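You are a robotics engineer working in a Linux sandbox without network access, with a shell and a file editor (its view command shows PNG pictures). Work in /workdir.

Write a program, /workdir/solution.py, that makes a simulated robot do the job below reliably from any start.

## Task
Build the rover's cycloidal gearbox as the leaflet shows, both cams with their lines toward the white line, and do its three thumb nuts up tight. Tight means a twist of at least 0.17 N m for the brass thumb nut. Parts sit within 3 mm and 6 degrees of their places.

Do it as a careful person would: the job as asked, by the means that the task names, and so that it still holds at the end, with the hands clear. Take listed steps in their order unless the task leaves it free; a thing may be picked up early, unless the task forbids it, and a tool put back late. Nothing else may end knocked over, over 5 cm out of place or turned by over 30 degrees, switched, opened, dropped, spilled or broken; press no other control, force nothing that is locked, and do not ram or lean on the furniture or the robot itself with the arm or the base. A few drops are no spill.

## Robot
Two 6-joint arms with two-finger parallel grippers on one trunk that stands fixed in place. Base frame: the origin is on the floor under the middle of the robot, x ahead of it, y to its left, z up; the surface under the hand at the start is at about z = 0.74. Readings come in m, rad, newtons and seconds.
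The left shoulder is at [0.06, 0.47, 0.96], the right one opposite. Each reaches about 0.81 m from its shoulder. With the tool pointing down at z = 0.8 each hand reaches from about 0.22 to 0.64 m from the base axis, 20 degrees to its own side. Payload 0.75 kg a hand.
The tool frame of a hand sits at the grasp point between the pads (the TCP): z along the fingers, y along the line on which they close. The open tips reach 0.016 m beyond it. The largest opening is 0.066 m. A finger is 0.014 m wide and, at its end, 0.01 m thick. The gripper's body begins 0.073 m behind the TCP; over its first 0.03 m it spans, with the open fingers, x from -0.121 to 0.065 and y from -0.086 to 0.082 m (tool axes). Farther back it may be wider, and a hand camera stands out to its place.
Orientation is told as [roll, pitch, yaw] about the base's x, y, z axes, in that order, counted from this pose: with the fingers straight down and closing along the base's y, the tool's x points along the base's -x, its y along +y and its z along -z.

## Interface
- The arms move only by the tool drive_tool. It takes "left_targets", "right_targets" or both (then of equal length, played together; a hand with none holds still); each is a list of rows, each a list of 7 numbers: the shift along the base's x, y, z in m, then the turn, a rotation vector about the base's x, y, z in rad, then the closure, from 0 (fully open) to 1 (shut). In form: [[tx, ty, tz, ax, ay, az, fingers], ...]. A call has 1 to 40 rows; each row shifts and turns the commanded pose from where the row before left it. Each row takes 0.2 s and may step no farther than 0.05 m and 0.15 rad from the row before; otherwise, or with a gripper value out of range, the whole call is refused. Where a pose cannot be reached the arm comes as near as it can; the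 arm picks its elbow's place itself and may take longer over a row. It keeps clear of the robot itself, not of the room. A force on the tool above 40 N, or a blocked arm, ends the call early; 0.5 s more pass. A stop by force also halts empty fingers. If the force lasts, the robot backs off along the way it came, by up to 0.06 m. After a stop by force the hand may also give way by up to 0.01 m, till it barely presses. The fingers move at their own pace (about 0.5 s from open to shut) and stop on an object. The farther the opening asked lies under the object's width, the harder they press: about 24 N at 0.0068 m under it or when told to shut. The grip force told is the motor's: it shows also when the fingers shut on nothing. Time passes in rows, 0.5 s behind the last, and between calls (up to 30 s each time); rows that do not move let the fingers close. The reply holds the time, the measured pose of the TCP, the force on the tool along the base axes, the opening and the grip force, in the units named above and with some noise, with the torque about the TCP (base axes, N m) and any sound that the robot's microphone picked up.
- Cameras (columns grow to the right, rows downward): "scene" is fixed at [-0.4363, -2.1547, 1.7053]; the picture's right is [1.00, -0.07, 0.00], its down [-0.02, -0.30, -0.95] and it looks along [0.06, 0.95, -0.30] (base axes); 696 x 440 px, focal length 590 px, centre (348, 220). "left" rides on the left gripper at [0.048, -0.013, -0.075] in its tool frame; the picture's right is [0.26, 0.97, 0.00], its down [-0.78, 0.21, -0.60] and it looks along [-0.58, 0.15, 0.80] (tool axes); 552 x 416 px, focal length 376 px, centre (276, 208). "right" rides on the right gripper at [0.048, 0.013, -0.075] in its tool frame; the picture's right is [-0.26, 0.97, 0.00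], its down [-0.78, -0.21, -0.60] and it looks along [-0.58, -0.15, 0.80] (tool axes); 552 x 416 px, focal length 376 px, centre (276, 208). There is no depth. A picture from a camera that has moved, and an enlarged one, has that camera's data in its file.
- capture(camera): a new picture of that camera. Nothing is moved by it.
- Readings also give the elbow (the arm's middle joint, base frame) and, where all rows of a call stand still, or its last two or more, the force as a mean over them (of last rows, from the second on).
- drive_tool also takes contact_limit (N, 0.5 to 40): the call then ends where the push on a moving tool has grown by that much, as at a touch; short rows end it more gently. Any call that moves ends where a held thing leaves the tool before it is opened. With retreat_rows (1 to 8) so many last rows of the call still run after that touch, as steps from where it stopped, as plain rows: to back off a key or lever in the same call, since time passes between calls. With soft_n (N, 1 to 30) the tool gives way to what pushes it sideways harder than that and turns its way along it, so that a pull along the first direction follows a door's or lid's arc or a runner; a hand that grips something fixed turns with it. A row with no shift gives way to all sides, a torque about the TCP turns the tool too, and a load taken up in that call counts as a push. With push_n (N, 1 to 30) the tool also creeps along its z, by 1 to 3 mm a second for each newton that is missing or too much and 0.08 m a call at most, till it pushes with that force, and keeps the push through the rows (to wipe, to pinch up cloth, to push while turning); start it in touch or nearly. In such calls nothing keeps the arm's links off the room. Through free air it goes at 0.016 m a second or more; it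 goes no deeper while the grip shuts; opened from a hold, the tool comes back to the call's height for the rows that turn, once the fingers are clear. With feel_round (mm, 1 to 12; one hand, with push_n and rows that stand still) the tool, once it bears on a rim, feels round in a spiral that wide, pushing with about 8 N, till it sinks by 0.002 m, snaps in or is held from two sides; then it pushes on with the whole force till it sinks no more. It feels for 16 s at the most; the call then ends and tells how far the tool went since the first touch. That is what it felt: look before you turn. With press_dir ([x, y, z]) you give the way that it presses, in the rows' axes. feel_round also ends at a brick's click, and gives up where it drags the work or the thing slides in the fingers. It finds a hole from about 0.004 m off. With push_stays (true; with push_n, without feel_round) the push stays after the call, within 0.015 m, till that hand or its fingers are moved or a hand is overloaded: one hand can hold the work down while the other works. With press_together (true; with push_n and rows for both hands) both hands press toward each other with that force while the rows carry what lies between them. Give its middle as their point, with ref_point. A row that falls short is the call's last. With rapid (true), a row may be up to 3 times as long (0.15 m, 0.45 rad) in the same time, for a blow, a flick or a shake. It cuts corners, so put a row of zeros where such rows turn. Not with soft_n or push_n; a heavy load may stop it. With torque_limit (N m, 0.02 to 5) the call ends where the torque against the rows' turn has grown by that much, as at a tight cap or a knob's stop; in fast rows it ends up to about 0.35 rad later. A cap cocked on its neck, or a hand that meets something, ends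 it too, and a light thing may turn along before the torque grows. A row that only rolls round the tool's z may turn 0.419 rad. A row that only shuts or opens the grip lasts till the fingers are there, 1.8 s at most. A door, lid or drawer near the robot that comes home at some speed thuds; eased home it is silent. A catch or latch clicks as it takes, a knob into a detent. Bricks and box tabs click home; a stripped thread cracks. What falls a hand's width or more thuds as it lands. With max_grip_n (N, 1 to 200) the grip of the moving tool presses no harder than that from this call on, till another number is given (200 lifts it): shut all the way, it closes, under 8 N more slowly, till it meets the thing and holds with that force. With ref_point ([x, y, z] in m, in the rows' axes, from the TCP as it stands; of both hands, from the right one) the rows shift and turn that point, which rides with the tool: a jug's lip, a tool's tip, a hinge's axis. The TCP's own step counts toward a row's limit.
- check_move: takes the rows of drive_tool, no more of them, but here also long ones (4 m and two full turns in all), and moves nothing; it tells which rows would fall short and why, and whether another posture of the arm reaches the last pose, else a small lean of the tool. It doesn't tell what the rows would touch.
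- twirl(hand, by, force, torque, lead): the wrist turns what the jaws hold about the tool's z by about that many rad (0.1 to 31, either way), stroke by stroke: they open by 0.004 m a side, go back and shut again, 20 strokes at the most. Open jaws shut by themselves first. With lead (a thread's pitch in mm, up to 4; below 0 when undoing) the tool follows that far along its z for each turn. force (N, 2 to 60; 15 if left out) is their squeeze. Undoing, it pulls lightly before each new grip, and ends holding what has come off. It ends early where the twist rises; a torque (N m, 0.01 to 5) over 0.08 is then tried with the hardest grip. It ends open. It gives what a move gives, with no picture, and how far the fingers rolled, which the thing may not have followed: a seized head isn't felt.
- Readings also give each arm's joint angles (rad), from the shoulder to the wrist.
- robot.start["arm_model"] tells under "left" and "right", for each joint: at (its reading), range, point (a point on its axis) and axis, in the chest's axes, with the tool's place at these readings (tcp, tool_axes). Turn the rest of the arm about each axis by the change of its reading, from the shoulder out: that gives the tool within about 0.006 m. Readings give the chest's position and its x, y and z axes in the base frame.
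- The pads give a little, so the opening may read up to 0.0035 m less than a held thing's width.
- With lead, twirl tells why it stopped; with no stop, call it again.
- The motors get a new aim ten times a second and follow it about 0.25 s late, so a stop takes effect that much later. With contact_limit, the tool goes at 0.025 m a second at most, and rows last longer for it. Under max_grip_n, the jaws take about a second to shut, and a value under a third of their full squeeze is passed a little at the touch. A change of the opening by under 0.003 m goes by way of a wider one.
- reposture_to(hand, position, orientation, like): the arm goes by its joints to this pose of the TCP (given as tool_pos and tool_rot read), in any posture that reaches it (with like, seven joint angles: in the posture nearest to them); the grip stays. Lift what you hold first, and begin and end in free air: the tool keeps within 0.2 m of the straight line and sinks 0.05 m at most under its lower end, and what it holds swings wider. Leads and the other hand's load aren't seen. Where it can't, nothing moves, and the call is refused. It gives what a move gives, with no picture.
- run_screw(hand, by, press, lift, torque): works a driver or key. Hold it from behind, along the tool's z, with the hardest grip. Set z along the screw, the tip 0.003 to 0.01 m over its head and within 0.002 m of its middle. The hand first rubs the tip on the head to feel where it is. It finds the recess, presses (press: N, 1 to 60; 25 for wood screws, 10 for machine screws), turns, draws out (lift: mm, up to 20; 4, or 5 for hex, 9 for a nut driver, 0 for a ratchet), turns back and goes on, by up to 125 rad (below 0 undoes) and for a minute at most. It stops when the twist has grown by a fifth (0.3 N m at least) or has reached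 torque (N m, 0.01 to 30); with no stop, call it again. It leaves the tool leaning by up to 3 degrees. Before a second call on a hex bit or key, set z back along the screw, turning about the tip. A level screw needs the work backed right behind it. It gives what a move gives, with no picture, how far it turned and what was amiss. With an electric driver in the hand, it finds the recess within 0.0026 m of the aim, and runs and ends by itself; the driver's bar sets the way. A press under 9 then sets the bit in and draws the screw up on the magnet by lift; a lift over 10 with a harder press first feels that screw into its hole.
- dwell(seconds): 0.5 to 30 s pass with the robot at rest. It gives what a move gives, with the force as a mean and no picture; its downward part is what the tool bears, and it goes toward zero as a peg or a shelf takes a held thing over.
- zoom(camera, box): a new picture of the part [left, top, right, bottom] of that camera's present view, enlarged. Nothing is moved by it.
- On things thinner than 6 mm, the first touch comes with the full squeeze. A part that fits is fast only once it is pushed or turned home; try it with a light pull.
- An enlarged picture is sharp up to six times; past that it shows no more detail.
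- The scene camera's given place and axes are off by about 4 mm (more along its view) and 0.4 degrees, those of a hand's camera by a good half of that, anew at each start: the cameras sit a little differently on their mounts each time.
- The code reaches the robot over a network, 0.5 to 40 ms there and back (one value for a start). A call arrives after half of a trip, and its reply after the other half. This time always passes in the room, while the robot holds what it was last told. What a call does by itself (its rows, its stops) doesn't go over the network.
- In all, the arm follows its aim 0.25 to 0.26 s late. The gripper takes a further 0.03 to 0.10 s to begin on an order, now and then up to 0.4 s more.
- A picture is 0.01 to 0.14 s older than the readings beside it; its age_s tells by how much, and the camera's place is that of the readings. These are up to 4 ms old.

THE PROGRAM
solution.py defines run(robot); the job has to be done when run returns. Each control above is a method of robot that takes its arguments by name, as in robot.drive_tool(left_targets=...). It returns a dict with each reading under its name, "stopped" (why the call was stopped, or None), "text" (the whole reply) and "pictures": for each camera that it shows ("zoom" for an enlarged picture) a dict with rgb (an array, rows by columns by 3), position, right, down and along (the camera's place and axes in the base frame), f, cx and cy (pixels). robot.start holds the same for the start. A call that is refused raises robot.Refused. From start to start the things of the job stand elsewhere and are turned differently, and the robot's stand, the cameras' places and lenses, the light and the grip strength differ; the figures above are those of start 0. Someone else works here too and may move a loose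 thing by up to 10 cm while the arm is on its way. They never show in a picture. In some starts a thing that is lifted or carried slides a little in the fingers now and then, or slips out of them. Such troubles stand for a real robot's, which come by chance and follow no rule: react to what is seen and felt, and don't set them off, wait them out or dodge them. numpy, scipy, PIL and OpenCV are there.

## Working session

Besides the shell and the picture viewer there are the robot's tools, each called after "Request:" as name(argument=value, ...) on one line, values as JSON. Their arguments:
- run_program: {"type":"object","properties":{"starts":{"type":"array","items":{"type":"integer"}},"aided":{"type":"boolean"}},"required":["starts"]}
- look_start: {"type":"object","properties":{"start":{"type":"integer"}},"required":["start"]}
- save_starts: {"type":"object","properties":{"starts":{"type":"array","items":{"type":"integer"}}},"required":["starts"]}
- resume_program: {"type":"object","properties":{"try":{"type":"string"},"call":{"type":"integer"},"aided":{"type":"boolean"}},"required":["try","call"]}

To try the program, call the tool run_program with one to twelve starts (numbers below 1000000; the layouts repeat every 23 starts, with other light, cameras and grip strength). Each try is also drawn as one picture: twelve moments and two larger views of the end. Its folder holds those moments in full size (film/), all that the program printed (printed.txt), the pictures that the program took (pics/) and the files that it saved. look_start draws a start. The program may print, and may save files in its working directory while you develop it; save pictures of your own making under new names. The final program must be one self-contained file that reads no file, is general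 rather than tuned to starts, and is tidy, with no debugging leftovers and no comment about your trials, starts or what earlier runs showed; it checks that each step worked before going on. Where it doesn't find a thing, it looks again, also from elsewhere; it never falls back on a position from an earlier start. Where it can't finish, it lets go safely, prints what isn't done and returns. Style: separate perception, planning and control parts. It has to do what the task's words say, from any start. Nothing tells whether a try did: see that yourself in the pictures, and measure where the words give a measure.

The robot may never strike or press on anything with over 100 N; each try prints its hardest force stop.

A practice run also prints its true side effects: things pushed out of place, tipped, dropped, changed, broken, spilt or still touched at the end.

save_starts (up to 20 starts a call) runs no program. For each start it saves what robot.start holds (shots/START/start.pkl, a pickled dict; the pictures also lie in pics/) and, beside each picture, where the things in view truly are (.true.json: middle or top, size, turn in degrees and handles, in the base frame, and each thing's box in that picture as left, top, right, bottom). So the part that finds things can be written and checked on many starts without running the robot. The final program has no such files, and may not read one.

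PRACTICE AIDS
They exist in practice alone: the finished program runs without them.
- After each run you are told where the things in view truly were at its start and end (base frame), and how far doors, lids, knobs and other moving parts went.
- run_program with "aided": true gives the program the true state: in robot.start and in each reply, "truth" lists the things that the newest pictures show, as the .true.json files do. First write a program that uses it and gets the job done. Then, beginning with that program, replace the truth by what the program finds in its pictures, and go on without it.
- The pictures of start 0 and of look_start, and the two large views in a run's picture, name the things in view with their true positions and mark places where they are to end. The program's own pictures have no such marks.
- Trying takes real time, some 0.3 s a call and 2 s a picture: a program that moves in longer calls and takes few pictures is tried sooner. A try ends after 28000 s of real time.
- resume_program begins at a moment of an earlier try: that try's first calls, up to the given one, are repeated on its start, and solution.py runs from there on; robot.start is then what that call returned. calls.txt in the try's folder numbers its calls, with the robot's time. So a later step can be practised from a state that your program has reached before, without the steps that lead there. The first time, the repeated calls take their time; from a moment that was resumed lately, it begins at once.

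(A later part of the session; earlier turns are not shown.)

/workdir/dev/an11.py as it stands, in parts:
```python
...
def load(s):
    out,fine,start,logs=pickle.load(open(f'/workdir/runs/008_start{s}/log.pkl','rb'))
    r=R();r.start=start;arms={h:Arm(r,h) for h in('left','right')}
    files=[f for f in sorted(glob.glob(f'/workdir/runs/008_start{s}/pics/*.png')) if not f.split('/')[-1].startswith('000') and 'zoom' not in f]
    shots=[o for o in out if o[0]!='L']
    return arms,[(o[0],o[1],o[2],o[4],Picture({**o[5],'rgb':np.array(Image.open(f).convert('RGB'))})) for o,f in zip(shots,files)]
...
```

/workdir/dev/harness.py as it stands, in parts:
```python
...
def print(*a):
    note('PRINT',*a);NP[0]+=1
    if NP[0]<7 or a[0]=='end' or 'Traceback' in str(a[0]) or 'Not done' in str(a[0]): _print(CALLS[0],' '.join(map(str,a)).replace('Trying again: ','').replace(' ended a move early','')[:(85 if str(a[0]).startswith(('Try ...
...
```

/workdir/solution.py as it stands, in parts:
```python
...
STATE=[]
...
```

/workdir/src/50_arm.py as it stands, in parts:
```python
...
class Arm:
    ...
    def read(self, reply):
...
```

```bash
cd /workdir && sed -n 345,392p runs/047_start77/notes.txt; python - <<'E'
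import pickle
L=pickle.load(open('/workdir/runs/047_start77/log.pkl','rb'))[0]
for l in L:
    if l[0]=='call' and 440<=l[1]<=495:
        tr={t['name']:t for t in l[4].get('truth') or []}
        s=' '.join('%s %s %s'%(k[:4],[round(x*1000,1) for x in tr[k]['centre']],tr[k]['yaw']) for k in ('red cam','blue lobed disc','output hub') if k in tr)
        print(l[1],l[2],s)
E
```

```text
441 MOVE output hub left tilt 24 cost 2.48 w 18.90 seat [485. 253.] t=803
445  locate output hu 0.74 643 [-0.18  0.12  0.03] -0.8 
447  locate output hu 0.76 579 [-0.5  -0.08  0.07] -0.2 
448  inch [-0.39 -0.59 -1.29] [0.13 0.28 0.1 ]
449  opening 0.00 18.30 22.00
450  held 0.87 556 [ 0.21  0.42 -1.74] [-1.18 -0.91  0.03]
452  held 0.83 557 [ 0.22  0.1  -0.05] [-0.37  0.14 -0.25]
452  housing [-0.06 -0.09 -0.32] [-0.1   0.06 -0.06]
453  inch [ 0.43 -1.22  4.29] [ 0.37 -0.34  0.15]
455  inch [ 0.46  0.41 -2.32] [ 0.14 -0.08 -0.05]
456  held 0.84 556 [ 0.06 -0.03 -0.01] [-0.02  0.12 -0.13]
456  housing [ 0.26  0.04 -0.25] [-0.06  0.05 -0.14]
457  inch [ 0.53 -2.22  4.  ] [ 0.5  -0.29  0.01]
458  inch [-0.54  0.51 -3.12] [ 0.15  0.04 -0.13]
459  held 0.85 557 [ 0.07 -0.04 -0.01] [ 0.08  0.15 -0.05]
459  housing [-0.04 -0.21 -0.14] [-0.12  0.05 -0.1 ]
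460  inch [-2.48  0.72 -3.71] [1.25 1.08 0.2 ]
461  inch [-1.16  1.09 -9.62] [ 0.11  0.2  -0.  ]
462  held 0.83 557 [ 0.02 -0.06 -0.07] [0.11 0.01 0.04]
462  housing [ 0.09  0.15 -0.12] [0.04 0.1  0.07]
463  inch [-1.66  0.72 -3.66] [0.88 0.52 0.08]
464  held 0.85 559 [ 0.04 -0.05 -0.03] [ 0.08  0.06 -0.09]
464  housing [ 0.04 -0.1  -0.12] [-0.04  0.04  0.07]
466  sink [-1.66  1.37 -0.15]
468  opening 21.40 21.30 0.00
470  housing [-0.11 -0.22  0.07] [-0.11 -0.01 -0.08]
470  INSPECT output hub 0.81 508 [-0.96  1.31  0.66] [0.18 0.1  2.69]
470 STATE 14
470 MOVE cover right tilt 0 cost 0.15 w 18.00 seat [ 529. -402.] t=833
473  locate cover 0.95 1393 [-0.67 -0.79 -0.33] 4.3 
476  locate cover 0.94 875 [-0.34  0.08  0.15] 0.1 
477  inch [-1.11 -0.15 -0.05] [-0.25  0.8   0.11]
478  opening 0.00 17.50 22.50
479  held 0.98 545 [-0.35 -0.28  0.11] [-0.19  0.6   0.27]
481  held 0.98 546 [-0.2  -0.03  0.15] [ 0.09 -0.12 -0.01]
481  housing [ 0.1  -0.03 -0.41] [-0.05  0.12 -0.05]
482  inch [0.35 2.15 3.33] [-0.22 -0.58  0.25]
483  inch [-0.13 -0.24 -3.68] [-0.12  0.11 -0.  ]
484  held 0.97 546 [-0.06 -0.02  0.13] [-0.02  0.04  0.01]
484  housing [-0.11  0.24  0.13] [-0.03  0.14  0.15]
485  inch [-0.41 -0.09 -2.49] [-1.03 -0.11  0.04]
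486  held 0.92 543 [ 0.04  0.03 -0.01] [ 0.1   0.1  -0.03]
486  housing [0.04 0.11 0.1 ] [-0.02  0.13  0.1 ]
489  sink [-0.26  0.32  0.53]
490  opening 20.50 20.50 0.10
492  housing [ 0.09  0.09 -0.58] [-0.1   0.03 -0.02]
492  INSPECT cover 0.89 484 [-0.46  0.25  1.03] [0.26 0.47 0.19]
492 STATE 15
440 drive_tool red  [450.0, -48.0, 808.0] -90.0 blue [450.0, -47.0, 808.0] -30.0 outp [480.0, 255.0, 763.0] 92.0
441 capture red  [450.0, -48.0, 808.0] -90.0 blue [450.0, -47.0, 808.0] -30.0 outp [480.0, 255.0, 763.0] 92.0
442 drive_tool red  [450.0, -48.0, 808.0] -90.0 blue [450.0, -47.0, 808.0] -30.0 outp [480.0, 255.0, 763.0] 92.0
443 reposture_to red  [450.0, -48.0, 808.0] -90.0 blue [450.0, -47.0, 808.0] -30.0 outp [480.0, 255.0, 763.0] 92.0
444 drive_tool red  [450.0, -48.0, 808.0] -90.0 blue [450.0, -47.0, 808.0] -30.0 outp [480.0, 255.0, 763.0] 92.0
445 capture red  [450.0, -48.0, 808.0] -90.0 blue [450.0, -47.0, 808.0] -30.0 outp [480.0, 255.0, 763.0] 92.0
446 drive_tool red  [450.0, -48.0, 808.0] -90.0 blue [450.0, -47.0, 808.0] -30.0 outp [480.0, 255.0, 763.0] 92.0
447 capture red  [450.0, -48.0, 808.0] -90.0 blue [450.0, -47.0, 808.0] -30.0 outp [480.0, 255.0, 763.0] 92.0
448 drive_tool red  [450.0, -48.0, 808.0] -90.0 blue [450.0, -47.0, 808.0] -30.0 outp [480.0, 255.0, 763.0] 92.0
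449 drive_tool red  [450.0, -48.0, 808.0] -90.0 blue [450.0, -47.0, 808.0] -30.0 outp [480.0, 255.0, 763.0] 92.0
450 capture red  [450.0, -48.0, 808.0] -90.0 blue [450.0, -47.0, 808.0] -30.0 outp [480.0, 255.0, 763.0] 92.0
451 drive_tool red  [450.0, -48.0, 808.0] -90.0 blue [450.0, -47.0, 808.0] -30.0 outp [449.0, -51.0, 841.0] 30.0
452 capture red  [450.0, -48.0, 808.0] -90.0 blue [450.0, -47.0, 808.0] -30.0 outp [449.0, -50.0, 841.0] 30.0
453 drive_tool red  [450.0, -47.0, 808.0] -91.0 blue [450.0, -47.0, 808.0] -30.0 outp [451.0, -51.0, 835.0] 29.0
454 reposture_to red  [450.0, -47.0, 808.0] -91.0 blue [450.0, -47.0, 808.0] -30.0 outp [451.0, -51.0, 835.0] 29.0
455 drive_tool red  [450.0, -47.0, 808.0] -91.0 blue [450.0, -47.0, 808.0] -30.0 outp [451.0, -51.0, 836.0] 29.0
456 capture red  [450.0, -47.0, 808.0] -91.0 blue [450.0, -47.0, 808.0] -30.0 outp [451.0, -51.0, 836.0] 29.0
457 drive_tool red  [450.0, -47.0, 808.0] -91.0 blue [450.0, -47.0, 808.0] -30.0 outp [451.0, -52.0, 835.0] 29.0
458 drive_tool red  [450.0, -47.0, 808.0] -91.0 blue [450.0, -48.0, 808.0] -31.0 outp [450.0, -51.0, 835.0] 29.0
459 capture red  [450.0, -47.0, 808.0] -91.0 blue [450.0, -48.0, 808.0] -31.0 outp [450.0, -51.0, 835.0] 29.0
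460 drive_tool red  [450.0, -47.0, 808.0] -89.0 blue [449.0, -48.0, 808.0] -31.0 outp [448.0, -49.0, 828.0] 29.0
461 drive_tool red  [449.0, -48.0, 808.0] -82.0 blue [449.0, -47.0, 808.0] -30.0 outp [447.0, -48.0, 829.0] 29.0
462 capture red  [449.0, -48.0, 808.0] -82.0 blue [449.0, -47.0, 808.0] -30.0 outp [447.0, -48.0, 829.0] 29.0
463 drive_tool red  [449.0, -48.0, 808.0] -82.0 blue [449.0, -47.0, 808.0] -31.0 outp [450.0, -49.0, 828.0] 30.0
464 capture red  [449.0, -48.0, 808.0] -82.0 blue [449.0, -47.0, 808.0] -31.0 outp [450.0, -49.0, 828.0] 30.0
465 drive_tool red  [450.0, -48.0, 808.0] -83.0 blue [449.0, -47.0, 808.0] -31.0 outp [450.0, -49.0, 827.0] 30.0
466 drive_tool red  [450.0, -48.0, 808.0] -83.0 blue [449.0, -47.0, 808.0] -31.0 outp [449.0, -49.0, 825.0] 30.0
467 reposture_to red  [450.0, -48.0, 808.0] -83.0 blue [449.0, -47.0, 808.0] -31.0 outp [449.0, -49.0, 825.0] 30.0
468 drive_tool red  [450.0, -48.0, 808.0] -83.0 blue [449.0, -47.0, 808.0] -31.0 outp [449.0, -48.0, 821.0] 30.0
469 drive_tool red  [450.0, -48.0, 808.0] -83.0 blue [449.0, -47.0, 808.0] -31.0 outp [449.0, -48.0, 821.0] 30.0
470 capture red  [450.0, -48.0, 808.0] -83.0 blue [449.0, -47.0, 808.0] -31.0 outp [449.0, -48.0, 821.0] 30.0
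471 drive_tool red  [450.0, -48.0, 808.0] -83.0 blue [449.0, -47.0, 808.0] -31.0 outp [449.0, -48.0, 821.0] 30.0
472 drive_tool red  [450.0, -48.0, 808.0] -83.0 blue [449.0, -47.0, 808.0] -31.0 outp [449.0, -48.0, 821.0] 30.0
473 capture blue [449.0, -47.0, 808.0] -31.0 outp [449.0, -48.0, 821.0] 30.0
474 reposture_to blue [449.0, -47.0, 808.0] -31.0 outp [449.0, -48.0, 821.0] 30.0
475 drive_tool blue [449.0, -47.0, 808.0] -31.0 outp [449.0, -48.0, 821.0] 30.0
476 capture blue [449.0, -47.0, 808.0] -31.0 outp [449.0, -48.0, 821.0] 30.0
477 drive_tool blue [449.0, -47.0, 808.0] -31.0 outp [449.0, -48.0, 821.0] 30.0
478 drive_tool blue [449.0, -47.0, 808.0] -31.0 outp [449.0, -48.0, 821.0] 30.0
479 capture blue [449.0, -47.0, 808.0] -31.0 outp [449.0, -48.0, 821.0] 30.0
480 drive_tool blue [449.0, -47.0, 808.0] -31.0 outp [449.0, -48.0, 821.0] 30.0
481 capture blue [449.0, -47.0, 808.0] -31.0 outp [449.0, -48.0, 821.0] 30.0
482 drive_tool blue [449.0, -47.0, 808.0] -31.0 outp [449.0, -48.0, 821.0] 30.0
483 drive_tool blue [449.0, -47.0, 808.0] -31.0 outp [449.0, -48.0, 821.0] 30.0
484 capture blue [449.0, -47.0, 808.0] -31.0 outp [449.0, -48.0, 821.0] 30.0
485 drive_tool blue [449.0, -47.0, 808.0] -31.0 outp [449.0, -48.0, 821.0] 30.0
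486 capture blue [449.0, -47.0, 808.0] -31.0 outp [449.0, -48.0, 821.0] 30.0
487 reposture_to blue [449.0, -47.0, 808.0] -31.0 outp [449.0, -48.0, 821.0] 30.0
488 drive_tool blue [449.0, -47.0, 808.0] -31.0 outp [449.0, -49.0, 821.0] 30.0
489 drive_tool blue [449.0, -47.0, 808.0] -31.0 outp [449.0, -49.0, 821.0] 30.0
490 drive_tool blue [449.0, -47.0, 808.0] -31.0 outp [449.0, -49.0, 821.0] 30.0
491 drive_tool blue [449.0, -47.0, 808.0] -31.0 outp [449.0, -49.0, 821.0] 30.0
492 capture blue [449.0, -47.0, 808.0] -31.0 outp [449.0, -49.0, 821.0] 30.0
493 drive_tool blue [449.0, -47.0, 808.0] -31.0 outp [449.0, -49.0, 821.0] 30.0
494 drive_tool blue [449.0, -47.0, 808.0] -31.0 outp [449.0, -49.0, 821.0] 30.0
```

```bash
cd /workdir && grep -n -B12 -A14 "no longer" runs/047_start76/notes.txt | cut -c1-170; grep STOCK runs/047_start76/notes.txt; sed -n '/^153 /,/^175 /p' runs/047_start72/notes.txt | cut -c1-150 | head -50
```

```text
369-454  inch [-0.48  0.06 -5.22] [-0.27  0.37  0.03]
370-455  held 0.92 264 [-0.03  0.11 -0.09] [-0.6  -0.18  0.  ]
371-455  housing [-0.02 -0.09  0.45] [0.1  0.04 0.05]
372-457  sink [-0.01  0.49  0.42]
373-458  opening 18.50 18.90 0.00
374-460  housing [ 0.56 -0.13  0.11] [-0.04  0.03 -0.11]
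375-460  INSPECT roller 0.91 363 [-0.13 -0.44  0.53] [0.38 0.48 2.47]
376-460 STATE 12
377-460 MOVE roller left tilt 0 cost 2.53 w 16.00 stage [310. 296.] t=825
378-463  locate roller 0.08 375 [-3.03 -1.92  0.01] -2.8 
379-465 LOOKAT [310. 296. 740.]
380-465  locate roller 0.06 187 [9.08 9.21 0.  ] 0.1 
381:465 PRINT Trying again: the roller is no longer where it was seen.
382-469 LOOKAT [310. 296. 740.]
383-471 LOOKAT [282. 342. 740.]
384-471  locate roller 0.80 187 [ 0.04  0.33 -0.  ] 1.2 
385-471 LOOKFOR roller [309.93 295.56] roller [281.85 342.64] False
386-471 MOVE roller left tilt 6 cost 2.60 w 16.00 stage [282. 343.] t=881
387-473  locate roller 0.85 375 [ 0.23 -0.05 -0.04] 3.0 
388-475  locate roller 0.89 374 [-0.22 -0.13  0.02] -4.5 
389-476  inch [ 0.63  0.31 -0.4 ] [ 0.15  0.12 -0.02]
390-477  opening 0.00 14.70 29.00
391-478  held 0.93 275 [ 0.    0.19 -0.11] [ 0.16 -0.27 -0.01]
392-480  held 0.94 276 [0.26 0.02 0.01] [ 0.06  0.09 -0.01]
393-483  opening 18.50 18.80 0.00
394-484 MOVE roller right tilt 0 cost 1.01 w 16.00 seat [297.  22.] t=864
395-487  locate thumb nut 0.91 471 [ 0.1   0.06 -0.05] 12.5 
117 STOCK blu(262,-164)1.00 cov(444,-446)0.97 gol(539,49)0.98 thu(327,78)0.97 ora(249,115)1.00 thu(291,-31)0.96 red(455,-277)0.97 thu(540,-221)0.93 bal(455,175)0.88 rol(394,43)0.83 rol(434,316)0.85 bal(312,-311)0.85 rol(461,40)0.84 rol(310,295)0.80 rol(291,239)0.73 rol(529,132)0.73 rol(336,233)0.69 out(542,-36)0.75
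```

```bash
cd /workdir && cat > dev/hb.py <<'E'
import pickle,glob,sys,numpy as np
for r in sorted(glob.glob('/workdir/runs/%s*'%sys.argv[1])):
    L=pickle.load(open(r+'/log.pkl','rb'))[0]
    N=[l.rstrip() for l in open(r+'/notes.txt')]
    S={int(l.split()[2]):int(l.split()[0]) for l in N if ' STATE ' in l}
    if 14 not in S: continue
    a=S.get(13,0);b=S[14]
    tr={}
    for l in L:
        if l[0]=='call':
            tr[l[1]]={t['name'][:3]:t for t in l[4].get('truth') or []}
    print(r[-11:]);on=False
    for l in N:
        c=int(l.split()[0])
        if a<=c<=b:
            if 'housing' in l and c>a: on=True
            if on and (' inch' in l or ' sink' in l or 'INSPECT' in l or 'PRINT' in l):
                t=tr.get(c,{})
                print('  ',l.split(']')[0]+']',' '.join('%s %d'%(k,(t[k]['yaw']+120)%60-30) for k in('gol','red','blu') if k in t))
E
python dev/hb.py 047 | cut -c1-90
```

```text
047_start69
   409  inch [-1.63  1.58 -8.1 ] red 1 blu 0
   410  sink [-1.65  1.76 -0.43] red 1 blu 0
   414  INSPECT output hub 0.78 498 [-1.13  1.31  0.52] red 1 blu 0
047_start70
   410  inch [ 1.28 -2.11  3.99] blu 0
   411  inch [-0.79 -0.27 -1.77] blu 0
   413  inch [ 1.3  -2.37  3.99] blu 0
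   414  inch [-0.62 -0.82 -3.18] blu 0
   416  inch [-0.93  0.07 -4.63] blu 0
   419  sink [-1.02  1.38 -0.82] blu -1
   422  INSPECT output hub 0.82 501 [-1.58  0.37  0.75] blu -1
047_start71
   439  inch [-0.66 -1.21 -3.14] blu -1
   441  sink [-0.37 -0.23  0.04] blu -1
   444  INSPECT output hub 0.84 561 [ 0.   -0.07  0.94] blu -1
047_start73
   452  inch [ 1.7  -2.62  3.83] red 2 blu 3
   453  inch [-0.3   0.4  -3.07] red 1 blu 3
   455  inch [ 0.78 -2.17  4.06] red 1 blu 3
   457  inch [-0.45  0.31 -2.84] red 1 blu 3
   459  inch [ 0.07 -1.45  4.06] red -1 blu 3
   460  inch [-0.04  0.25 -1.82] red -1 blu 3
   462  inch [ 0.96 -1.79  3.21] red -1 blu 3
   463  inch [-1.16  1.53 -6.26] red -2 blu 2
   465  inch [-0.53  1.   -3.42] red -2 blu 0
   468  sink [-0.99  0.78 -2.77] red -4 blu 0
   472  INSPECT output hub 0.76 588 [-1.42  1.04  1.25] red -3 blu 0
047_start74
   415  inch [-0.52  1.3  -2.11] blu -1
   418  sink [-1.52  1.37 -0.28] blu -3
   421  INSPECT output hub 0.78 531 [-1.64  0.69  1.23] blu -3
047_start76
   515  inch [-1.28 -1.19 -4.59] blu -1
   517  sink [-0.68 -0.93 -1.69] blu -1
   520  INSPECT output hub 0.73 523 [-0.63 -1.05  1.09] blu -1
047_start77
   453  inch [ 0.43 -1.22  4.29] red -1 blu 0
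   455  inch [ 0.46  0.41 -2.32] red -1 blu 0
   457  inch [ 0.53 -2.22  4.  ] red -1 blu 0
   458  inch [-0.54  0.51 -3.12] red -1 blu -1
   460  inch [-2.48  0.72 -3.71] red 1 blu -1
   461  inch [-1.16  1.09 -9.62] red 8 blu 0
   463  inch [-1.66  0.72 -3.66] red 8 blu -1
   466  sink [-1.66  1.37 -0.15] red 7 blu -1
   470  INSPECT output hub 0.81 508 [-0.96  1.31  0.66] red 7 blu -1
047_start78
   451  inch [ 1.32 -0.27  4.32] blu 0
   452  inch [ 0.09 -0.15 -1.79] blu 0
   454  inch [-1.15  1.39 -5.02] blu -1
   458  sink [-1.36  0.89  1.21] blu -3
   461  INSPECT output hub 0.78 547 [-0.9   0.49  0.87] blu -3
047_start79
   420  inch [-1.49  1.63 -8.14] blu 1
   421  sink [-1.61  1.9   0.41] blu 1
   424  INSPECT output hub 0.78 550 [-1.52  0.95  1.  ] blu 1
```

```bash
cd /workdir && for r in runs/03[0-9]_* runs/04[0-9]_*; do n=$(grep -c "slipped out" $r/notes.txt 2>/dev/null); last=$(grep " STATE " $r/notes.txt 2>/dev/null| tail -1 | awk '{print $3}'); nd=$(grep -h "Not done\|Traceback" $r/notes.txt 2>/dev/null | head -1 | cut -c1-70); k=$(grep -h "Trying again.*slipped out" $r/notes.txt 2>/dev/null| sed 's/.*again: the //; s/ has slipped.*//' | tr '\n' ','); if [ -n "$k$nd" ]; then echo "${r#runs/} last=$last [$k] $nd"; fi; done; for n in $(seq 30 47); do echo -n "$n:$(ls -d runs/0${n}_* 2>/dev/null | wc -l) "; done
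```

```text
033_start0 last=17 [] 1669 PRINT Traceback (most recent call last):
033_start1 last=15 [] 1228 PRINT Traceback (most recent call last):
033_start2 last=16 [] 920 PRINT Traceback (most recent call last):
033_start4 last=15 [] 2391 PRINT Traceback (most recent call last):
033_start5 last=16 [] 2513 PRINT Traceback (most recent call last):
033_start6 last=16 [] 1290 PRINT Traceback (most recent call last):
033_start9 last=15 [] 984 PRINT Traceback (most recent call last):
038_start0 last=15 [] 485 PRINT Traceback File "solution.py", line 2046, in <lambda>
038_start1 last=15 [] 415 PRINT Traceback File "solution.py", line 2046, in <lambda>
038_start10 last=15 [] 468 PRINT Traceback File "solution.py", line 2046, in <lambda>
038_start11 last=15 [] 429 PRINT Traceback File "solution.py", line 2046, in <lambda>
038_start3 last=12 [] 535 PRINT Not done the roller could not be fitted
038_start4 last=15 [] 409 PRINT Traceback File "solution.py", line 2046, in <lambda>
038_start5 last=15 [] 435 PRINT Traceback File "solution.py", line 2046, in <lambda>
038_start7 last=5 [] 334 PRINT Not done the blue disc could not be fitted
038_start8 last=15 [] 498 PRINT Traceback File "solution.py", line 2046, in <lambda>
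038_start9 last=15 [] 474 PRINT Traceback File "solution.py", line 2046, in <lambda>
039_start3 last=12 [] 453 PRINT Not done the roller could not be fitted
039_start9 last=3 [] 191 PRINT Not done the red cam could not be fitted
040_start0 last= [] 255 PRINT Not done the thumb nut could not be fitted
040_start1 last= [] 251 PRINT Not done the left hand does not get free
040_start4 last= [] 234 PRINT Not done the right hand does not get free
040_start7 last= [] 529 PRINT Not done the roller could not be fitted
040_start8 last= [] 367 PRINT Not done the roller could not be fitted
041_start24 last=17 [] 692 PRINT Not done the thumb nut could not be fitted
042_start32 last=5 [] 2284 PRINT Not done the blue disc could not be fitted
043_start11 last=11 [] 501 PRINT Traceback  2391, in drop_on
043_start27 last=12 [] 734 PRINT Not done the roller could not be fitted
043_start29 last= [] 391 PRINT Not done the gold cam could not be fitted
043_start34 last=10 [] 1599 PRINT Not done the roller could not be fitted
043_start46 last=4 [] 314 PRINT Traceback  2391, in drop_on
043_start52 last=2 [] 867 PRINT Not done the orange disc could not be fitted
043_start6 last=13 [] 1161 PRINT Not done the output hub could not be fitted
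044_start78 last=12 [] 400 PRINT Not done the roller could not be fitted
045_start69 last=2 [] 179 PRINT Traceback h.tool(),way*1.0)],h.held[:3,3],f,way)
045_start70 last=2 [] 205 PRINT Traceback h.tool(),way*1.0)],h.held[:3,3],f,way)
045_start73 last=2 [] 159 PRINT Traceback h.tool(),way*1.0)],h.held[:3,3],f,way)
045_start76 last=2 [] 212 PRINT Traceback h.tool(),way*1.0)],h.held[:3,3],f,way)
045_start77 last=2 [] 168 PRINT Traceback h.tool(),way*1.0)],h.held[:3,3],f,way)
045_start78 last=2 [] 157 PRINT Traceback h.tool(),way*1.0)],h.held[:3,3],f,way)
047_start72 last=2 [] 749 PRINT Not done the orange disc could not be fitted
30:1 31:1 32:12 33:10 34:1 35:1 36:1 37:1 38:10 39:10 40:6 41:3 42:10 43:8 44:10 45:6 46:4 47:10 
```

```bash
cd /workdir && grep -v "^1[0-4][0-9] \|^[0-9][0-9] \|^[0-9] " runs/047_start72/notes.txt | cut -c1-130 | head -30; cat src/20_shape.py | sed -n 75,127p; sed -n '/^def fallen_holds/,/^def grips_of/p' src/44_plan.py
```

```text
150  inch [-0.41 -0.52 -4.9 ] [-0.06 -0.    0.01]
151  held 0.90 478 [-0.05 -0.02  0.12] [-0.08 -0.09 -0.  ]
151  housing [0.07 0.12 0.11] [ 0.03 -0.01 -0.05]
151  sink [-0.03 -0.16 -1.1 ]
152  opening 27.60 27.80 0.00
154  housing [0.11 0.3  0.1 ] [-0.02  0.04  0.01]
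154  INSPECT ball bearing 0.85 465 [-0.01 -0.36 -0.36] [ 0.19 -0.14 -2.07]
154 STATE 2
154 MOVE orange disc left tilt 12 cost 4.13 w 58.20 stage [645. 258.] t=264
157  locate orange di 0.92 849 [ 0.96 -0.7   0.43] 0.0 
159  locate orange di 0.95 842 [-0.58  0.35  0.6 ] -0.1 
160  inch [-1.77  0.67 -0.17] [0.29 0.71 0.14]
161  inch [-1.   -0.24  0.18] [0.15 0.45 0.14]
163  opening 0.00 56.90 33.00
164  held 0.99 780 [ 0.37  0.1  -0.89] [ 0.01 -0.17  0.03]
165 PRINT Trying again: the left arm ended a move early: stopped in row 9 (left hand): the held thing left the tool; the commanded
167  opening 0.00 0.10 25.80
168  opening 6.10 5.90 0.10
171 LOOKAT [559. 176. 740.]
173 LOOKAT [559. 176. 740.]
176 LOOKAT [616. 170. 740.]
178 LOOKAT [481. 170. 740.]
180 LOOKAT [616. 310. 740.]
183 LOOKAT [481. 310. 740.]
185 LOOKAT [616.  30. 740.]
187 LOOKAT [481.  30. 740.]
189 LOOKAT [341. 170. 740.]
192 LOOKAT [341. 310. 740.]
194 LOOKAT [341.  30. 740.]
197 LOOKAT [616. -90. 740.]
        if self.levels is None:
            self.levels = [(top, ndimage.distance_transform_edt(self.high < top) * self.cell)
                           for top in np.unique(self.high[self.high > -np.inf])]
        inside = np.clip(points[..., :2], self.corner, -self.corner - self.cell)
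        i, j = np.moveaxis(((inside - self.corner) / self.cell + 0.5).astype(int), -1, 0)
        beyond = np.maximum(length(points[..., :2]) - length(inside), 0)
        return np.min([np.hypot(aside[i, j] + beyond, 3 * np.maximum(points[..., 2] - top, 0)) for top, aside in self.levels], 0)

    def hides(self, points, eye):
        """Which of the points the body hides from the eye; all are in the part's frame."""
        rays = eye - points
        rays /= length(rays)[:, None]
        to_middle = UP * (self.bottom + self.top) / 2 - points
        along = (to_middle * rays).sum(1)
        half = np.sqrt(np.maximum(self.radius ** 2 + (self.top - self.bottom) ** 2 / 4 - length(to_middle) ** 2 + along ** 2, 0))
        rise = np.where(abs(rays[:, 2]) < 1e-6, 1e-6, rays[:, 2])
        planes = np.sort((np.array([[self.bottom], [self.top]]) - points[:, 2]) / rise, 0)
        near = np.maximum(np.maximum(along - half, planes[0]), 0.6)
        far = np.minimum(along + half, planes[1])
        hidden, test = np.zeros(len(points), bool), far > near
        if test.any():
            steps = near[test, None] + (far - near)[test, None] * np.linspace(0, 1, 48) ** 1.5
            hidden[test] = self.contains(points[test, None] + steps[..., None] * rays[test, None]).any(1)
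        return hidden


class Tipped(Shape):
    """A round shape that has tipped over toward x. It rests on z = 0, with its axis at the height middle over the origin."""

    def __init__(self, upright, middle, lean):
        self.upright, self.middle, self.lean = upright, middle, lean
        self.frame = self.frame_at(lean)
        points = apply(self.frame, upright.points)
        super().__init__(length(points[:, :2]).max() + 0.3)
        self.solid(self.within(cv2.convexHull(points[:, :2].astype(np.float32))[:, 0]), 0, points[:, 2].max())

    def frame_at(self, lean):
        """The upright shape's pose when it touches z = 0 at this lean."""
        frame = pose_of(matrix=rot([0, lean, 0])) @ pose_of(-UP * self.middle)
        return shifted(frame, -UP * apply(frame, self.upright.points)[:, 2].min())

    def edges_from(self, eye):
        points, tangents, weights = self.upright.edges_from(apply(inverse(self.frame), eye))
        return apply(self.frame, points), tangents @ self.frame[:3, :3].T, weights

    def hides(self, points, eye):
        return self.upright.hides(apply(inverse(self.frame), points), apply(inverse(self.frame), eye))


def ring(radius, at=(0, 0), step=0.8):
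    return at + polar(radius, np.linspace(0, TURN, max(12, int(TURN * radius / step)), endpoint=False))


def fallen_holds(shape, tip, top):
    """A fallen part is best held straight across its axis, but any heading will do to move it."""
    spans = {heading: apply(pose_of(yaw=-heading * DEG) @ shape.frame, shape.upright.points)[:, 1] for heading in range(0, 360, 30)}
    return [Hold(np.ptp(span), np.ptp(span) + 10, tip, top, heading, 360, aside=(span.min() + span.max()) / 2, cost=8 * (heading % 180 > 0))
            for heading, span in spans.items()]


HOLDS = {
    GOLD_CAM: [Hold(17.2, 26)],
    RED_CAM: [Hold(17.2, 26)],
    BEARING: [Hold(25.1, 34)],
    ORANGE_DISC: disc_holds(0),
    BLUE_DISC: disc_holds(30),
    ROLLER: [Hold(16.0, 25, 12.5)],
    LYING_ROLLER: fallen_holds(LYING_ROLLER.shape, 1.2, 12),
    HUB: [Hold(18.9, 29, 32, step=60)],
    COVER: [Hold(18.0, 28, first=first, step=120, middle=middle) for first, middle in ((0, 57), (180, -57))],
    NUT: [Hold(24.4, NUT_OPENING, 6.0)],
    ASKEW_NUT: fallen_holds(ASKEW_NUT.shape, 4, 16),
    LYING_NUT: fallen_holds(LYING_NUT.shape, 4, 16),
    FLIPPED_NUT: [Hold(24.4, NUT_OPENING, 1.2, 10)],
}


def grips_of(kind, tilts, round_step, lifts=(0,), shallows=(False,)):
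```

```bash
cd /workdir && for r in runs/03[289]_* runs/04[1247]_*; do python - "$r" <<'E'
import sys,re
r=sys.argv[1];N=open(r+'/notes.txt').read().split('\n');mv='';out=[]
for l in N:
    if ' MOVE ' in l: mv=' '.join(l.split()[2:4])[:9]
    if 'left the tool' in l or 'slipped' in l: out.append(mv)
    if 'Not done' in l: out.append('FAIL')
if out: print(r[5:],out)
E
done; sed -n 1,400p src/34_parts_find.py
```

```text
038_start0 ['orange di']
038_start3 ['FAIL']
038_start7 ['blue disc', 'FAIL']
038_start9 ['blue disc']
039_start2 ['thumb nut']
039_start28 ['thumb nut']
039_start3 ['FAIL']
039_start33 ['cover rig', 'cover rig', 'thumb nut']
039_start9 ['FAIL']
041_start24 ['FAIL']
041_start28 ['cover rig']
042_start32 ['FAIL']
042_start51 ['orange di', 'thumb nut']
044_start78 ['FAIL']
047_start72 ['orange di', 'FAIL']
047_start79 ['orange di']
ON_TABLE = spread(10, 0.7, 0.3 * DEG, 20 * DEG)
NEAR_TABLE = spread(10, 0.12, 0.3 * DEG, 20 * DEG)
LEANING = spread(10, 3, 6 * DEG, 20 * DEG)
PERCHED = spread(5, 0.4, DEG, 10 * DEG)


def standing(pose):
    return pose_of((*pose[:2, 3], TABLE_Z), yaw=yaw_of(pose))


def is_perched(pose):
    """Whether a loose part lies on the gearbox rather than on the table."""
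    return pose[2, 3] > TABLE_Z + 35


def come_to_rest(kind, pose):
    """The kind and the pose that a part is left with when it is let go on the table at this pose."""
    own = pose @ kind.frame
    if kind.period == TURN / 2 and own[2, 2] < 0:
        own = pose @ pose_of(yaw=kind.period) @ kind.frame
    rest = min(kind.rests, key=lambda rest: abs(lean_of(rest.frame) - lean_of(own)))
    if rest is kind:
        return kind, standing(pose)
    return rest, standing(pose_of(apply(own, UP * kind.upright.shape.top / 2), yaw=np.arctan2(own[1, 2], own[0, 2])))


def tints(kind, pose, view):
    """The tint at each point of the part's face that the view shows, measured against the table round it."""
    around = ring(125 if is_perched(pose) else kind.shape.radius + 9, step=3)
    face, shown = colours_on(view, pose, kind.face_points)
    table, table_shown = colours_on(view, standing(pose), np.c_[around, np.zeros(len(around))])
    if shown.sum() < 20 or table_shown.sum() < 5:
        return np.full((1, 3), np.nan)
    red, green, blue = np.log((face[shown] + 12) / (np.median(table[table_shown], 0) + 12)).T
    return np.c_[red - green, blue - green, green]


def has_tint(kind, pose, view):
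    return (abs(np.median(tints(kind, pose, view), 0) - kind.tint) < kind.tint_spread).all()


def tinted_share(kind, pose, view):
    """The share of the part's face whose colour lies toward its kind's rather than the table's."""
    way = np.array(kind.tint) / np.array(kind.tint_spread) ** 2
    return np.mean(tints(kind, pose, view) @ way > 0.3 * way @ kind.tint)


def merit(fit):
    return fit.score * fit.count / (fit.count + 15)


def all_yaws(kind):
    count = int(kind.period * kind.shape.radius / (2.5 if kind.period < TURN else 1.2))
    return about_z(np.linspace(0, kind.period, max(count, 1), endpoint=False))


def fit_on_table(kind, pose, view, others, reach, any_yaw=True, prior=ON_TABLE):
    """The fit of a part that stands on the table within reach of a pose."""
    turns = all_yaws(kind) if any_yaw else about_z([0.0])
    if kind is kind.upright:
        start = search_shape(kind.shape, pose, view, reach, turns, others)[0]
    else:
        starts = [search_shape(kind.shape, pose, view, reach, some, others) for some in np.array_split(turns[::2], 1 + len(turns) // 6)]
        start = max(starts, key=lambda each: each[1] * tinted_share(kind, each[0], view) ** 2)[0]
    return fit_shape(kind.shape, start, [view], prior, others, widths=(2, 1.5, 1.2, 1))


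def turned_about(pose, point, turn):
    return pose_of(point, rot(turn)) @ shifted(pose, -point)


def yaw_trials(kind):
    """Small turns about a part's axis that are worth a separate try."""
    return np.array([0, -1, 1, -2, 2]) * {0: 0, TURN: 6 * DEG}.get(kind.period, 2.5 * DEG) if kind.period else [0.0]


def propped(kind, pose, angles):
    """The pose leaning every way by each of these angles, with the part's rim down where it was."""
    tilts = [np.r_[polar(angle * DEG, way), 0] for angle in angles for way in np.arange(6) * TURN / 6]
    return [nudged(pose, np.r_[UP * 0.8 * kind.shape.radius * np.sin(length(tilt)), tilt]) for tilt in tilts]


def fit_near_table(kind, pose, view, others, reach):
    """The fit of a part on the table from close by. It may lean on something, and beyond a reach of some mm be turned any way."""
    first = fit_on_table(kind, standing(pose), view, others, reach, reach > 5, NEAR_TABLE)
    starts = [first.pose @ pose_of(yaw=yaw) for yaw in yaw_trials(kind)] if first.score < 0.9 else []
    best = max([first] + [fit_shape(kind.shape, start, [view], NEAR_TABLE, others) for start in starts], key=merit)
    if best.score < 0.75 and best.count > 150:
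        starts = [search_shape(kind.shape, start, view, 6, others=others) for start in [pose, *propped(kind, best.pose, (7, 15))]]
        starts = [start for start, _ in sorted(starts, key=lambda each: -each[1])[:4]]
        leaning = max((fit_shape(kind.shape, start, [view], LEANING, others, (4, 3, 2, 1.3, 1)) for start in starts), key=merit)
        best = leaning if leaning.score > 0.7 and merit(leaning) > merit(best) + 0.15 else best
    return best


def fit_any_rest(kind, pose, view, others, reach):
    """The way of resting that suits a part's looks best, and its fit. The one that the part was known in is favoured."""
    if is_perched(pose):
        return kind, fit_shape(kind.shape, search_shape(kind.shape, pose, view, min(reach, 5), others=others)[0], [view], PERCHED, others)
    fits = {kind: fit_near_table(kind, pose, view, others, reach)}
    for rest in sorted(kind.rests, key=lambda rest: rest.period):
        if rest is not kind and reach > 5 and fits[kind].count > 100 and max(map(merit, fits.values())) < (0.74 if rest.period else 0.86):
            fits[rest] = fit_shape(rest.shape, fit_on_table(rest, standing(pose), view, others, reach).pose, [view], NEAR_TABLE, others)
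    best = max(fits, key=lambda rest: merit(fits[rest]) + 0.08 * (rest is kind))
    return best, fits[best]


def in_sight(kind, pose, view, others):
    return len(Trace(kind.shape, pose, *view, others).points) > 60


def fit_held(kind, held, view):
    """The fit of a part in the fingers, where it may have slid. The camera's pose and the result are in the tool frame."""
    kept = fit_shape(kind.shape, held, [view], spread(0.3, 0.3, 0.5 * DEG, 0.5 * DEG))
    if kept.score > 0.92:
        return kept
    best = fit_slid(kind, held, view, [held])
    if best.score < 0.65:
        starts = [shifted(held, (x, 0, z)) for x in (-8, 0, 8) for z in (-5, 0, 6) if x or z]
        best = max(best, fit_slid(kind, held, view, starts), key=merit)
    return best if merit(best) > merit(kept) + 0.04 else kept


def fit_slid(kind, held, view, starts):
    """The best fit of a held part that has swung about the pads or turned about its axis from one of some poses."""
    pads, lever = UP * 10, np.eye(6)
    lever[:3, 3:] = np.cross(np.eye(3), pads - held[:3, 3]).T
    loose = lever.T @ np.diag(np.array([2, 0.4, 1.2, 0.7 * DEG, 2.5 * DEG, 3 * DEG]) ** -2.0) @ lever
    trials = [turned_about(start, pads, [0, pitch * DEG, 0]) for start in starts for pitch in (0, -4, 4, -9, 9, -15, 15, -22, 22, -30, 30)]
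    trials += [start @ pose_of(yaw=yaw) for start in starts for yaw in yaw_trials(kind)[1:]]
    found = sorted([(*search_shape(kind.shape, trial, view, 5, level=False), trial) for trial in trials], key=lambda each: -each[1])
    fits = [fit_shape(kind.shape, pose, [view], loose, expected=trial) for pose, _, trial in found[:3 + len(starts)]]
    fits += [fit_shape(kind.shape, start, [view], loose, widths=(7, 5, 3, 2, 1.3, 1)) for start in starts]
    return max(fits, key=lambda fit: merit(fit) - 0.3 * length(difference(fit.pose, held)[3:]))


def fit_at_seat(kind, seat, view, others):
    """The fit of a part that is about centred on its seat, but may stand too high, lean or be turned."""
    def best_of(starts):
        prior = spread(0.4, 1.5, 2 * DEG, 10 * DEG)
        return max((fit_shape(kind.shape, start, [view], prior, others, (4, 3, 2, 1.3, 1)) for start in starts), key=merit)

    starts = [shifted(seat, UP * height) for height in (0, 2.5, 5, 8, 12, 16, 21) if height < 2.7 * kind.shape.top]
    starts += [seat @ pose_of(yaw=yaw) for yaw in yaw_trials(kind)[1:]]
    best = best_of(starts + [search_shape(kind.shape, seat, view, 1.6, others=others)[0]] * (kind in CAM_IN))
    if best.score < 0.65:
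        leaning = best_of([shifted(start, UP * more) for start in propped(kind, seat, (4, 9)) for more in (0, 5)])
        best = leaning if merit(leaning) > merit(best) + 0.08 else best
    return best


def line_turn(kind, pose, view):
    """The turn from a cam's pose to where the line on it shows."""
    start, end, brighter = CAM_LINES[kind]
    turns = np.arange(-20, 20.1, 0.5) * DEG

    def brightness(offsets):
        strip = [(x, y, LAYER) for x in np.linspace(start, end, 6) for y in offsets]
        return colours_on(view, pose, [apply(pose_of(yaw=turn), strip) for turn in turns])[0].mean((1, 2))

    contrast = brighter * (brightness((-0.6, -0.2, 0.2, 0.6)) - brightness((-1.7, -1.3, -1.0, 1.0, 1.3, 1.7)))
    weights = np.maximum(contrast - 0.7 * contrast.max(), 0)
    return weights @ turns / max(weights.sum(), 1e-9)


def fit_cam(kind, seat, view, others):
    """The fit of a cam that is down on the shaft, where it has play both sideways and in its turn."""
    fits = []
    for aside in (0, -0.7, 0.7):
        pose = fit_shape(kind.shape, seat @ pose_of((0, aside, 0)), [view], spread(0.7, 0.3, 0.3 * DEG, 0.1 * DEG), others).pose
        pose = pose @ pose_of(yaw=line_turn(kind, pose, view))
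        fits.append(fit_shape(kind.shape, pose, [view], spread(0.7, 0.3, 0.3 * DEG, 3 * DEG), others, (2, 1.3, 1)))
    return max(fits, key=merit)


def spot_parts(view, kinds, housing):
    """The parts of these kinds that one view seems to show on the table."""
    tops, found = {face: TopView(view, TABLE_Z + face, 1.0, 480) for face in {kind.face for kind in kinds}}, []
    for kind in kinds:
        for _, xy in tops[kind.face].rings(kind.rings, 0.12, 10):
            pose = pose_of((*xy, TABLE_Z))
            if in_work_area(pose, housing) and not hidden_by_housing(pose, view, housing) and has_tint(kind, pose, view):
                fit = fit_on_table(kind, pose, view, (), 3)
                if fit.score > 0.45 and has_tint(kind, fit.pose, view):
                    found.append(Part(kind, fit.pose, fit.score))
    return found


def spot_fallen(view, kind, housing):
    """The parts of a kind that one view seems to show on the table, however they have come to rest."""
    found, size = [], kind.shape.radius
    if len(kind.rests) == 1:
        return found
    for _, xy in TopView(view, TABLE_Z + 0.7 * size, 1.0, 480).rings(np.linspace(0.7, 1.2, 4) * size, 0.06, 25):
        pose = pose_of((*xy, TABLE_Z))
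        if in_work_area(pose, housing, 175) and not hidden_by_housing(pose, view, housing) and has_tint(kind.rests[-1], pose, view):
            fit, rest = max(((fit_on_table(rest, pose, view, (), 9), rest) for rest in kind.rests), key=lambda each: merit(each[0]))
            if has_tint(rest, fit.pose, view):
                found.append(Part(rest, fit.pose, fit.score))
    return found


def fit_perched(kind, pose, views, others):
    """The fit of a part that lies near a pose on the gearbox, turned and leaning any way."""
    for turns in (all_yaws(kind), leans(10 * DEG, 3), about_z(yaw_trials(kind))):
        pose = search_shape(kind.shape, pose, views[0], 5, turns, level=False)[0]
    return fit_shape(kind.shape, pose, views, LEANING, others, (6, 4, 3, 2, 1.3, 1))


def spot_perched(views, kind, bodies):
    """The loose part of a kind that two views show lying on the gearbox, or None."""
    starts, parts, size = [], [], kind.shape.radius
    for view, height in itertools.product(views, range(0, 41, 8)):
        for rests, face, radii in ((kind.rests[:1], kind.face, kind.rings), (kind.rests[1:], 0.7 * size, np.linspace(0.7, 1.2, 4) * size)):
            for score, xy in TopView(view, PLATE_Z + height + face, 1.0, 350).rings(radii, 0.03, 25) if rests else []:
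                pose = pose_of((*xy, PLATE_Z + height))
                if length(xy - bodies[0][1][:2, 3]) < 85 and all(has_tint(rests[-1], pose, each) for each in views):
                    starts.append((score, rests, pose, view))
    for _, rests, pose, view in sorted(starts, key=lambda start: -start[0])[:16]:
        for rest in rests:
            fit = fit_perched(rest, pose, sorted(views, key=lambda each: each is not view), bodies)
            if not any(shape is kind.shape and length(place[:2, 3] - fit.pose[:2, 3]) < 4 for shape, place in bodies):
                parts.append(Part(rest, fit.pose, merit(fit) * has_tint(rest, fit.pose, view)))
    return max((part for part in parts if part.score > 0.55), key=lambda part: part.score, default=None)


def in_work_area(pose, housing, depth=215):
    """Whether a part could stand there. Some depth behind the housing the leaflet begins, whose drawings look like parts."""
    x, y = pose[:2, 3] - housing[:2, 3]
    return -215 < x < (depth if abs(y) < 320 else 300) and abs(y) < 595 and STAND.room(apply(inverse(housing), pose[:3, 3])) > 0.5


def hidden_by_housing(pose, view, housing):
    shares = np.linspace(0, 1, 60)[:, None]
    sight = apply(inverse(housing), pose[:3, 3] + UP * 8 + shares * (view[1][:3, 3] - pose[:3, 3]))
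    return ((length(sight[:, :2]) < 68) & (sight[:, 2] < 0)).any()


def merge_sightings(sightings, known):
    """The parts that sightings from several views agree on best, as far as the known parts leave room for them."""
    groups = []
    for part in sorted(sightings, key=lambda part: -part.score):
        group = next((g for g in groups if g[0].kind is part.kind and length(g[0].pose[:2, 3] - part.pose[:2, 3]) < 12), None)
        groups.append([part]) if group is None else group.append(part)
    parts = list(known)
    for group in sorted(groups, key=lambda g: -g[0].score - 0.3 * sum(max(part.score - 0.62, 0) for part in g[1:4])):
        best = group[0]
        wanted = sum(part.kind.upright is best.kind.upright for part in parts) < best.kind.count
        overlaps = any(length(part.pose[:2, 3] - best.pose[:2, 3]) < part.kind.shape.radius * 0.7 + best.kind.shape.radius * 0.7 + 8 for part in parts)
        if wanted and not overlaps and best.score > 0.55:
            best.pose[:2, 3] = np.median([part.pose[:2, 3] for part in group[:4]], 0)
            parts.append(Part(best.kind, standing(best.pose), best.score))
    return parts

Traceback (most recent call last):
  File "<stdin>", line 2, in <module>
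FileNotFoundError: [Errno 2] No such file or directory: 'runs/032_start0/notes.txt'
Traceback (most recent call last):
  File "<stdin>", line 2, in <module>
FileNotFoundError: [Errno 2] No such file or directory: 'runs/032_start1/notes.txt'
Traceback (most recent call last):
  File "<stdin>", line 2, in <module>
FileNotFoundError: [Errno 2] No such file or directory: 'runs/032_start10/notes.txt'
Traceback (most recent call last):
  File "<stdin>", line 2, in <module>
FileNotFoundError: [Errno 2] No such file or directory: 'runs/032_start11/notes.txt'
Traceback (most recent call last):
  File "<stdin>", line 2, in <module>
FileNotFoundError: [Errno 2] No such file or directory: 'runs/032_start3/notes.txt'
Traceback (most recent call last):
  File "<stdin>", line 2, in <module>
FileNotFoundError: [Errno 2] No such file or directory: 'runs/032_start4/notes.txt'
Traceback (most recent call last):
  File "<stdin>", line 2, in <module>
FileNotFoundError: [Errno 2] No such file or directory: 'runs/032_start5/notes.txt'
Traceback (most recent call last):
  File "<stdin>", line 2, in <module>
FileNotFoundError: [Errno 2] No such file or directory: 'runs/032_start6/notes.txt'
Traceback (most recent call last):
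  File "<stdin>", line 2, in <module>
FileNotFoundError: [Errno 2] No such file or directory: 'runs/032_start7/notes.txt'
Traceback (most recent call last):
  File "<stdin>", line 2, in <module>
FileNotFoundError: [Errno 2] No such file or directory: 'runs/032_start8/notes.txt'
Traceback (most recent call last):
  File "<stdin>", line 2, in <module>
FileNotFoundError: [Errno 2] No such file or directory: 'runs/032_start9/notes.txt'
```

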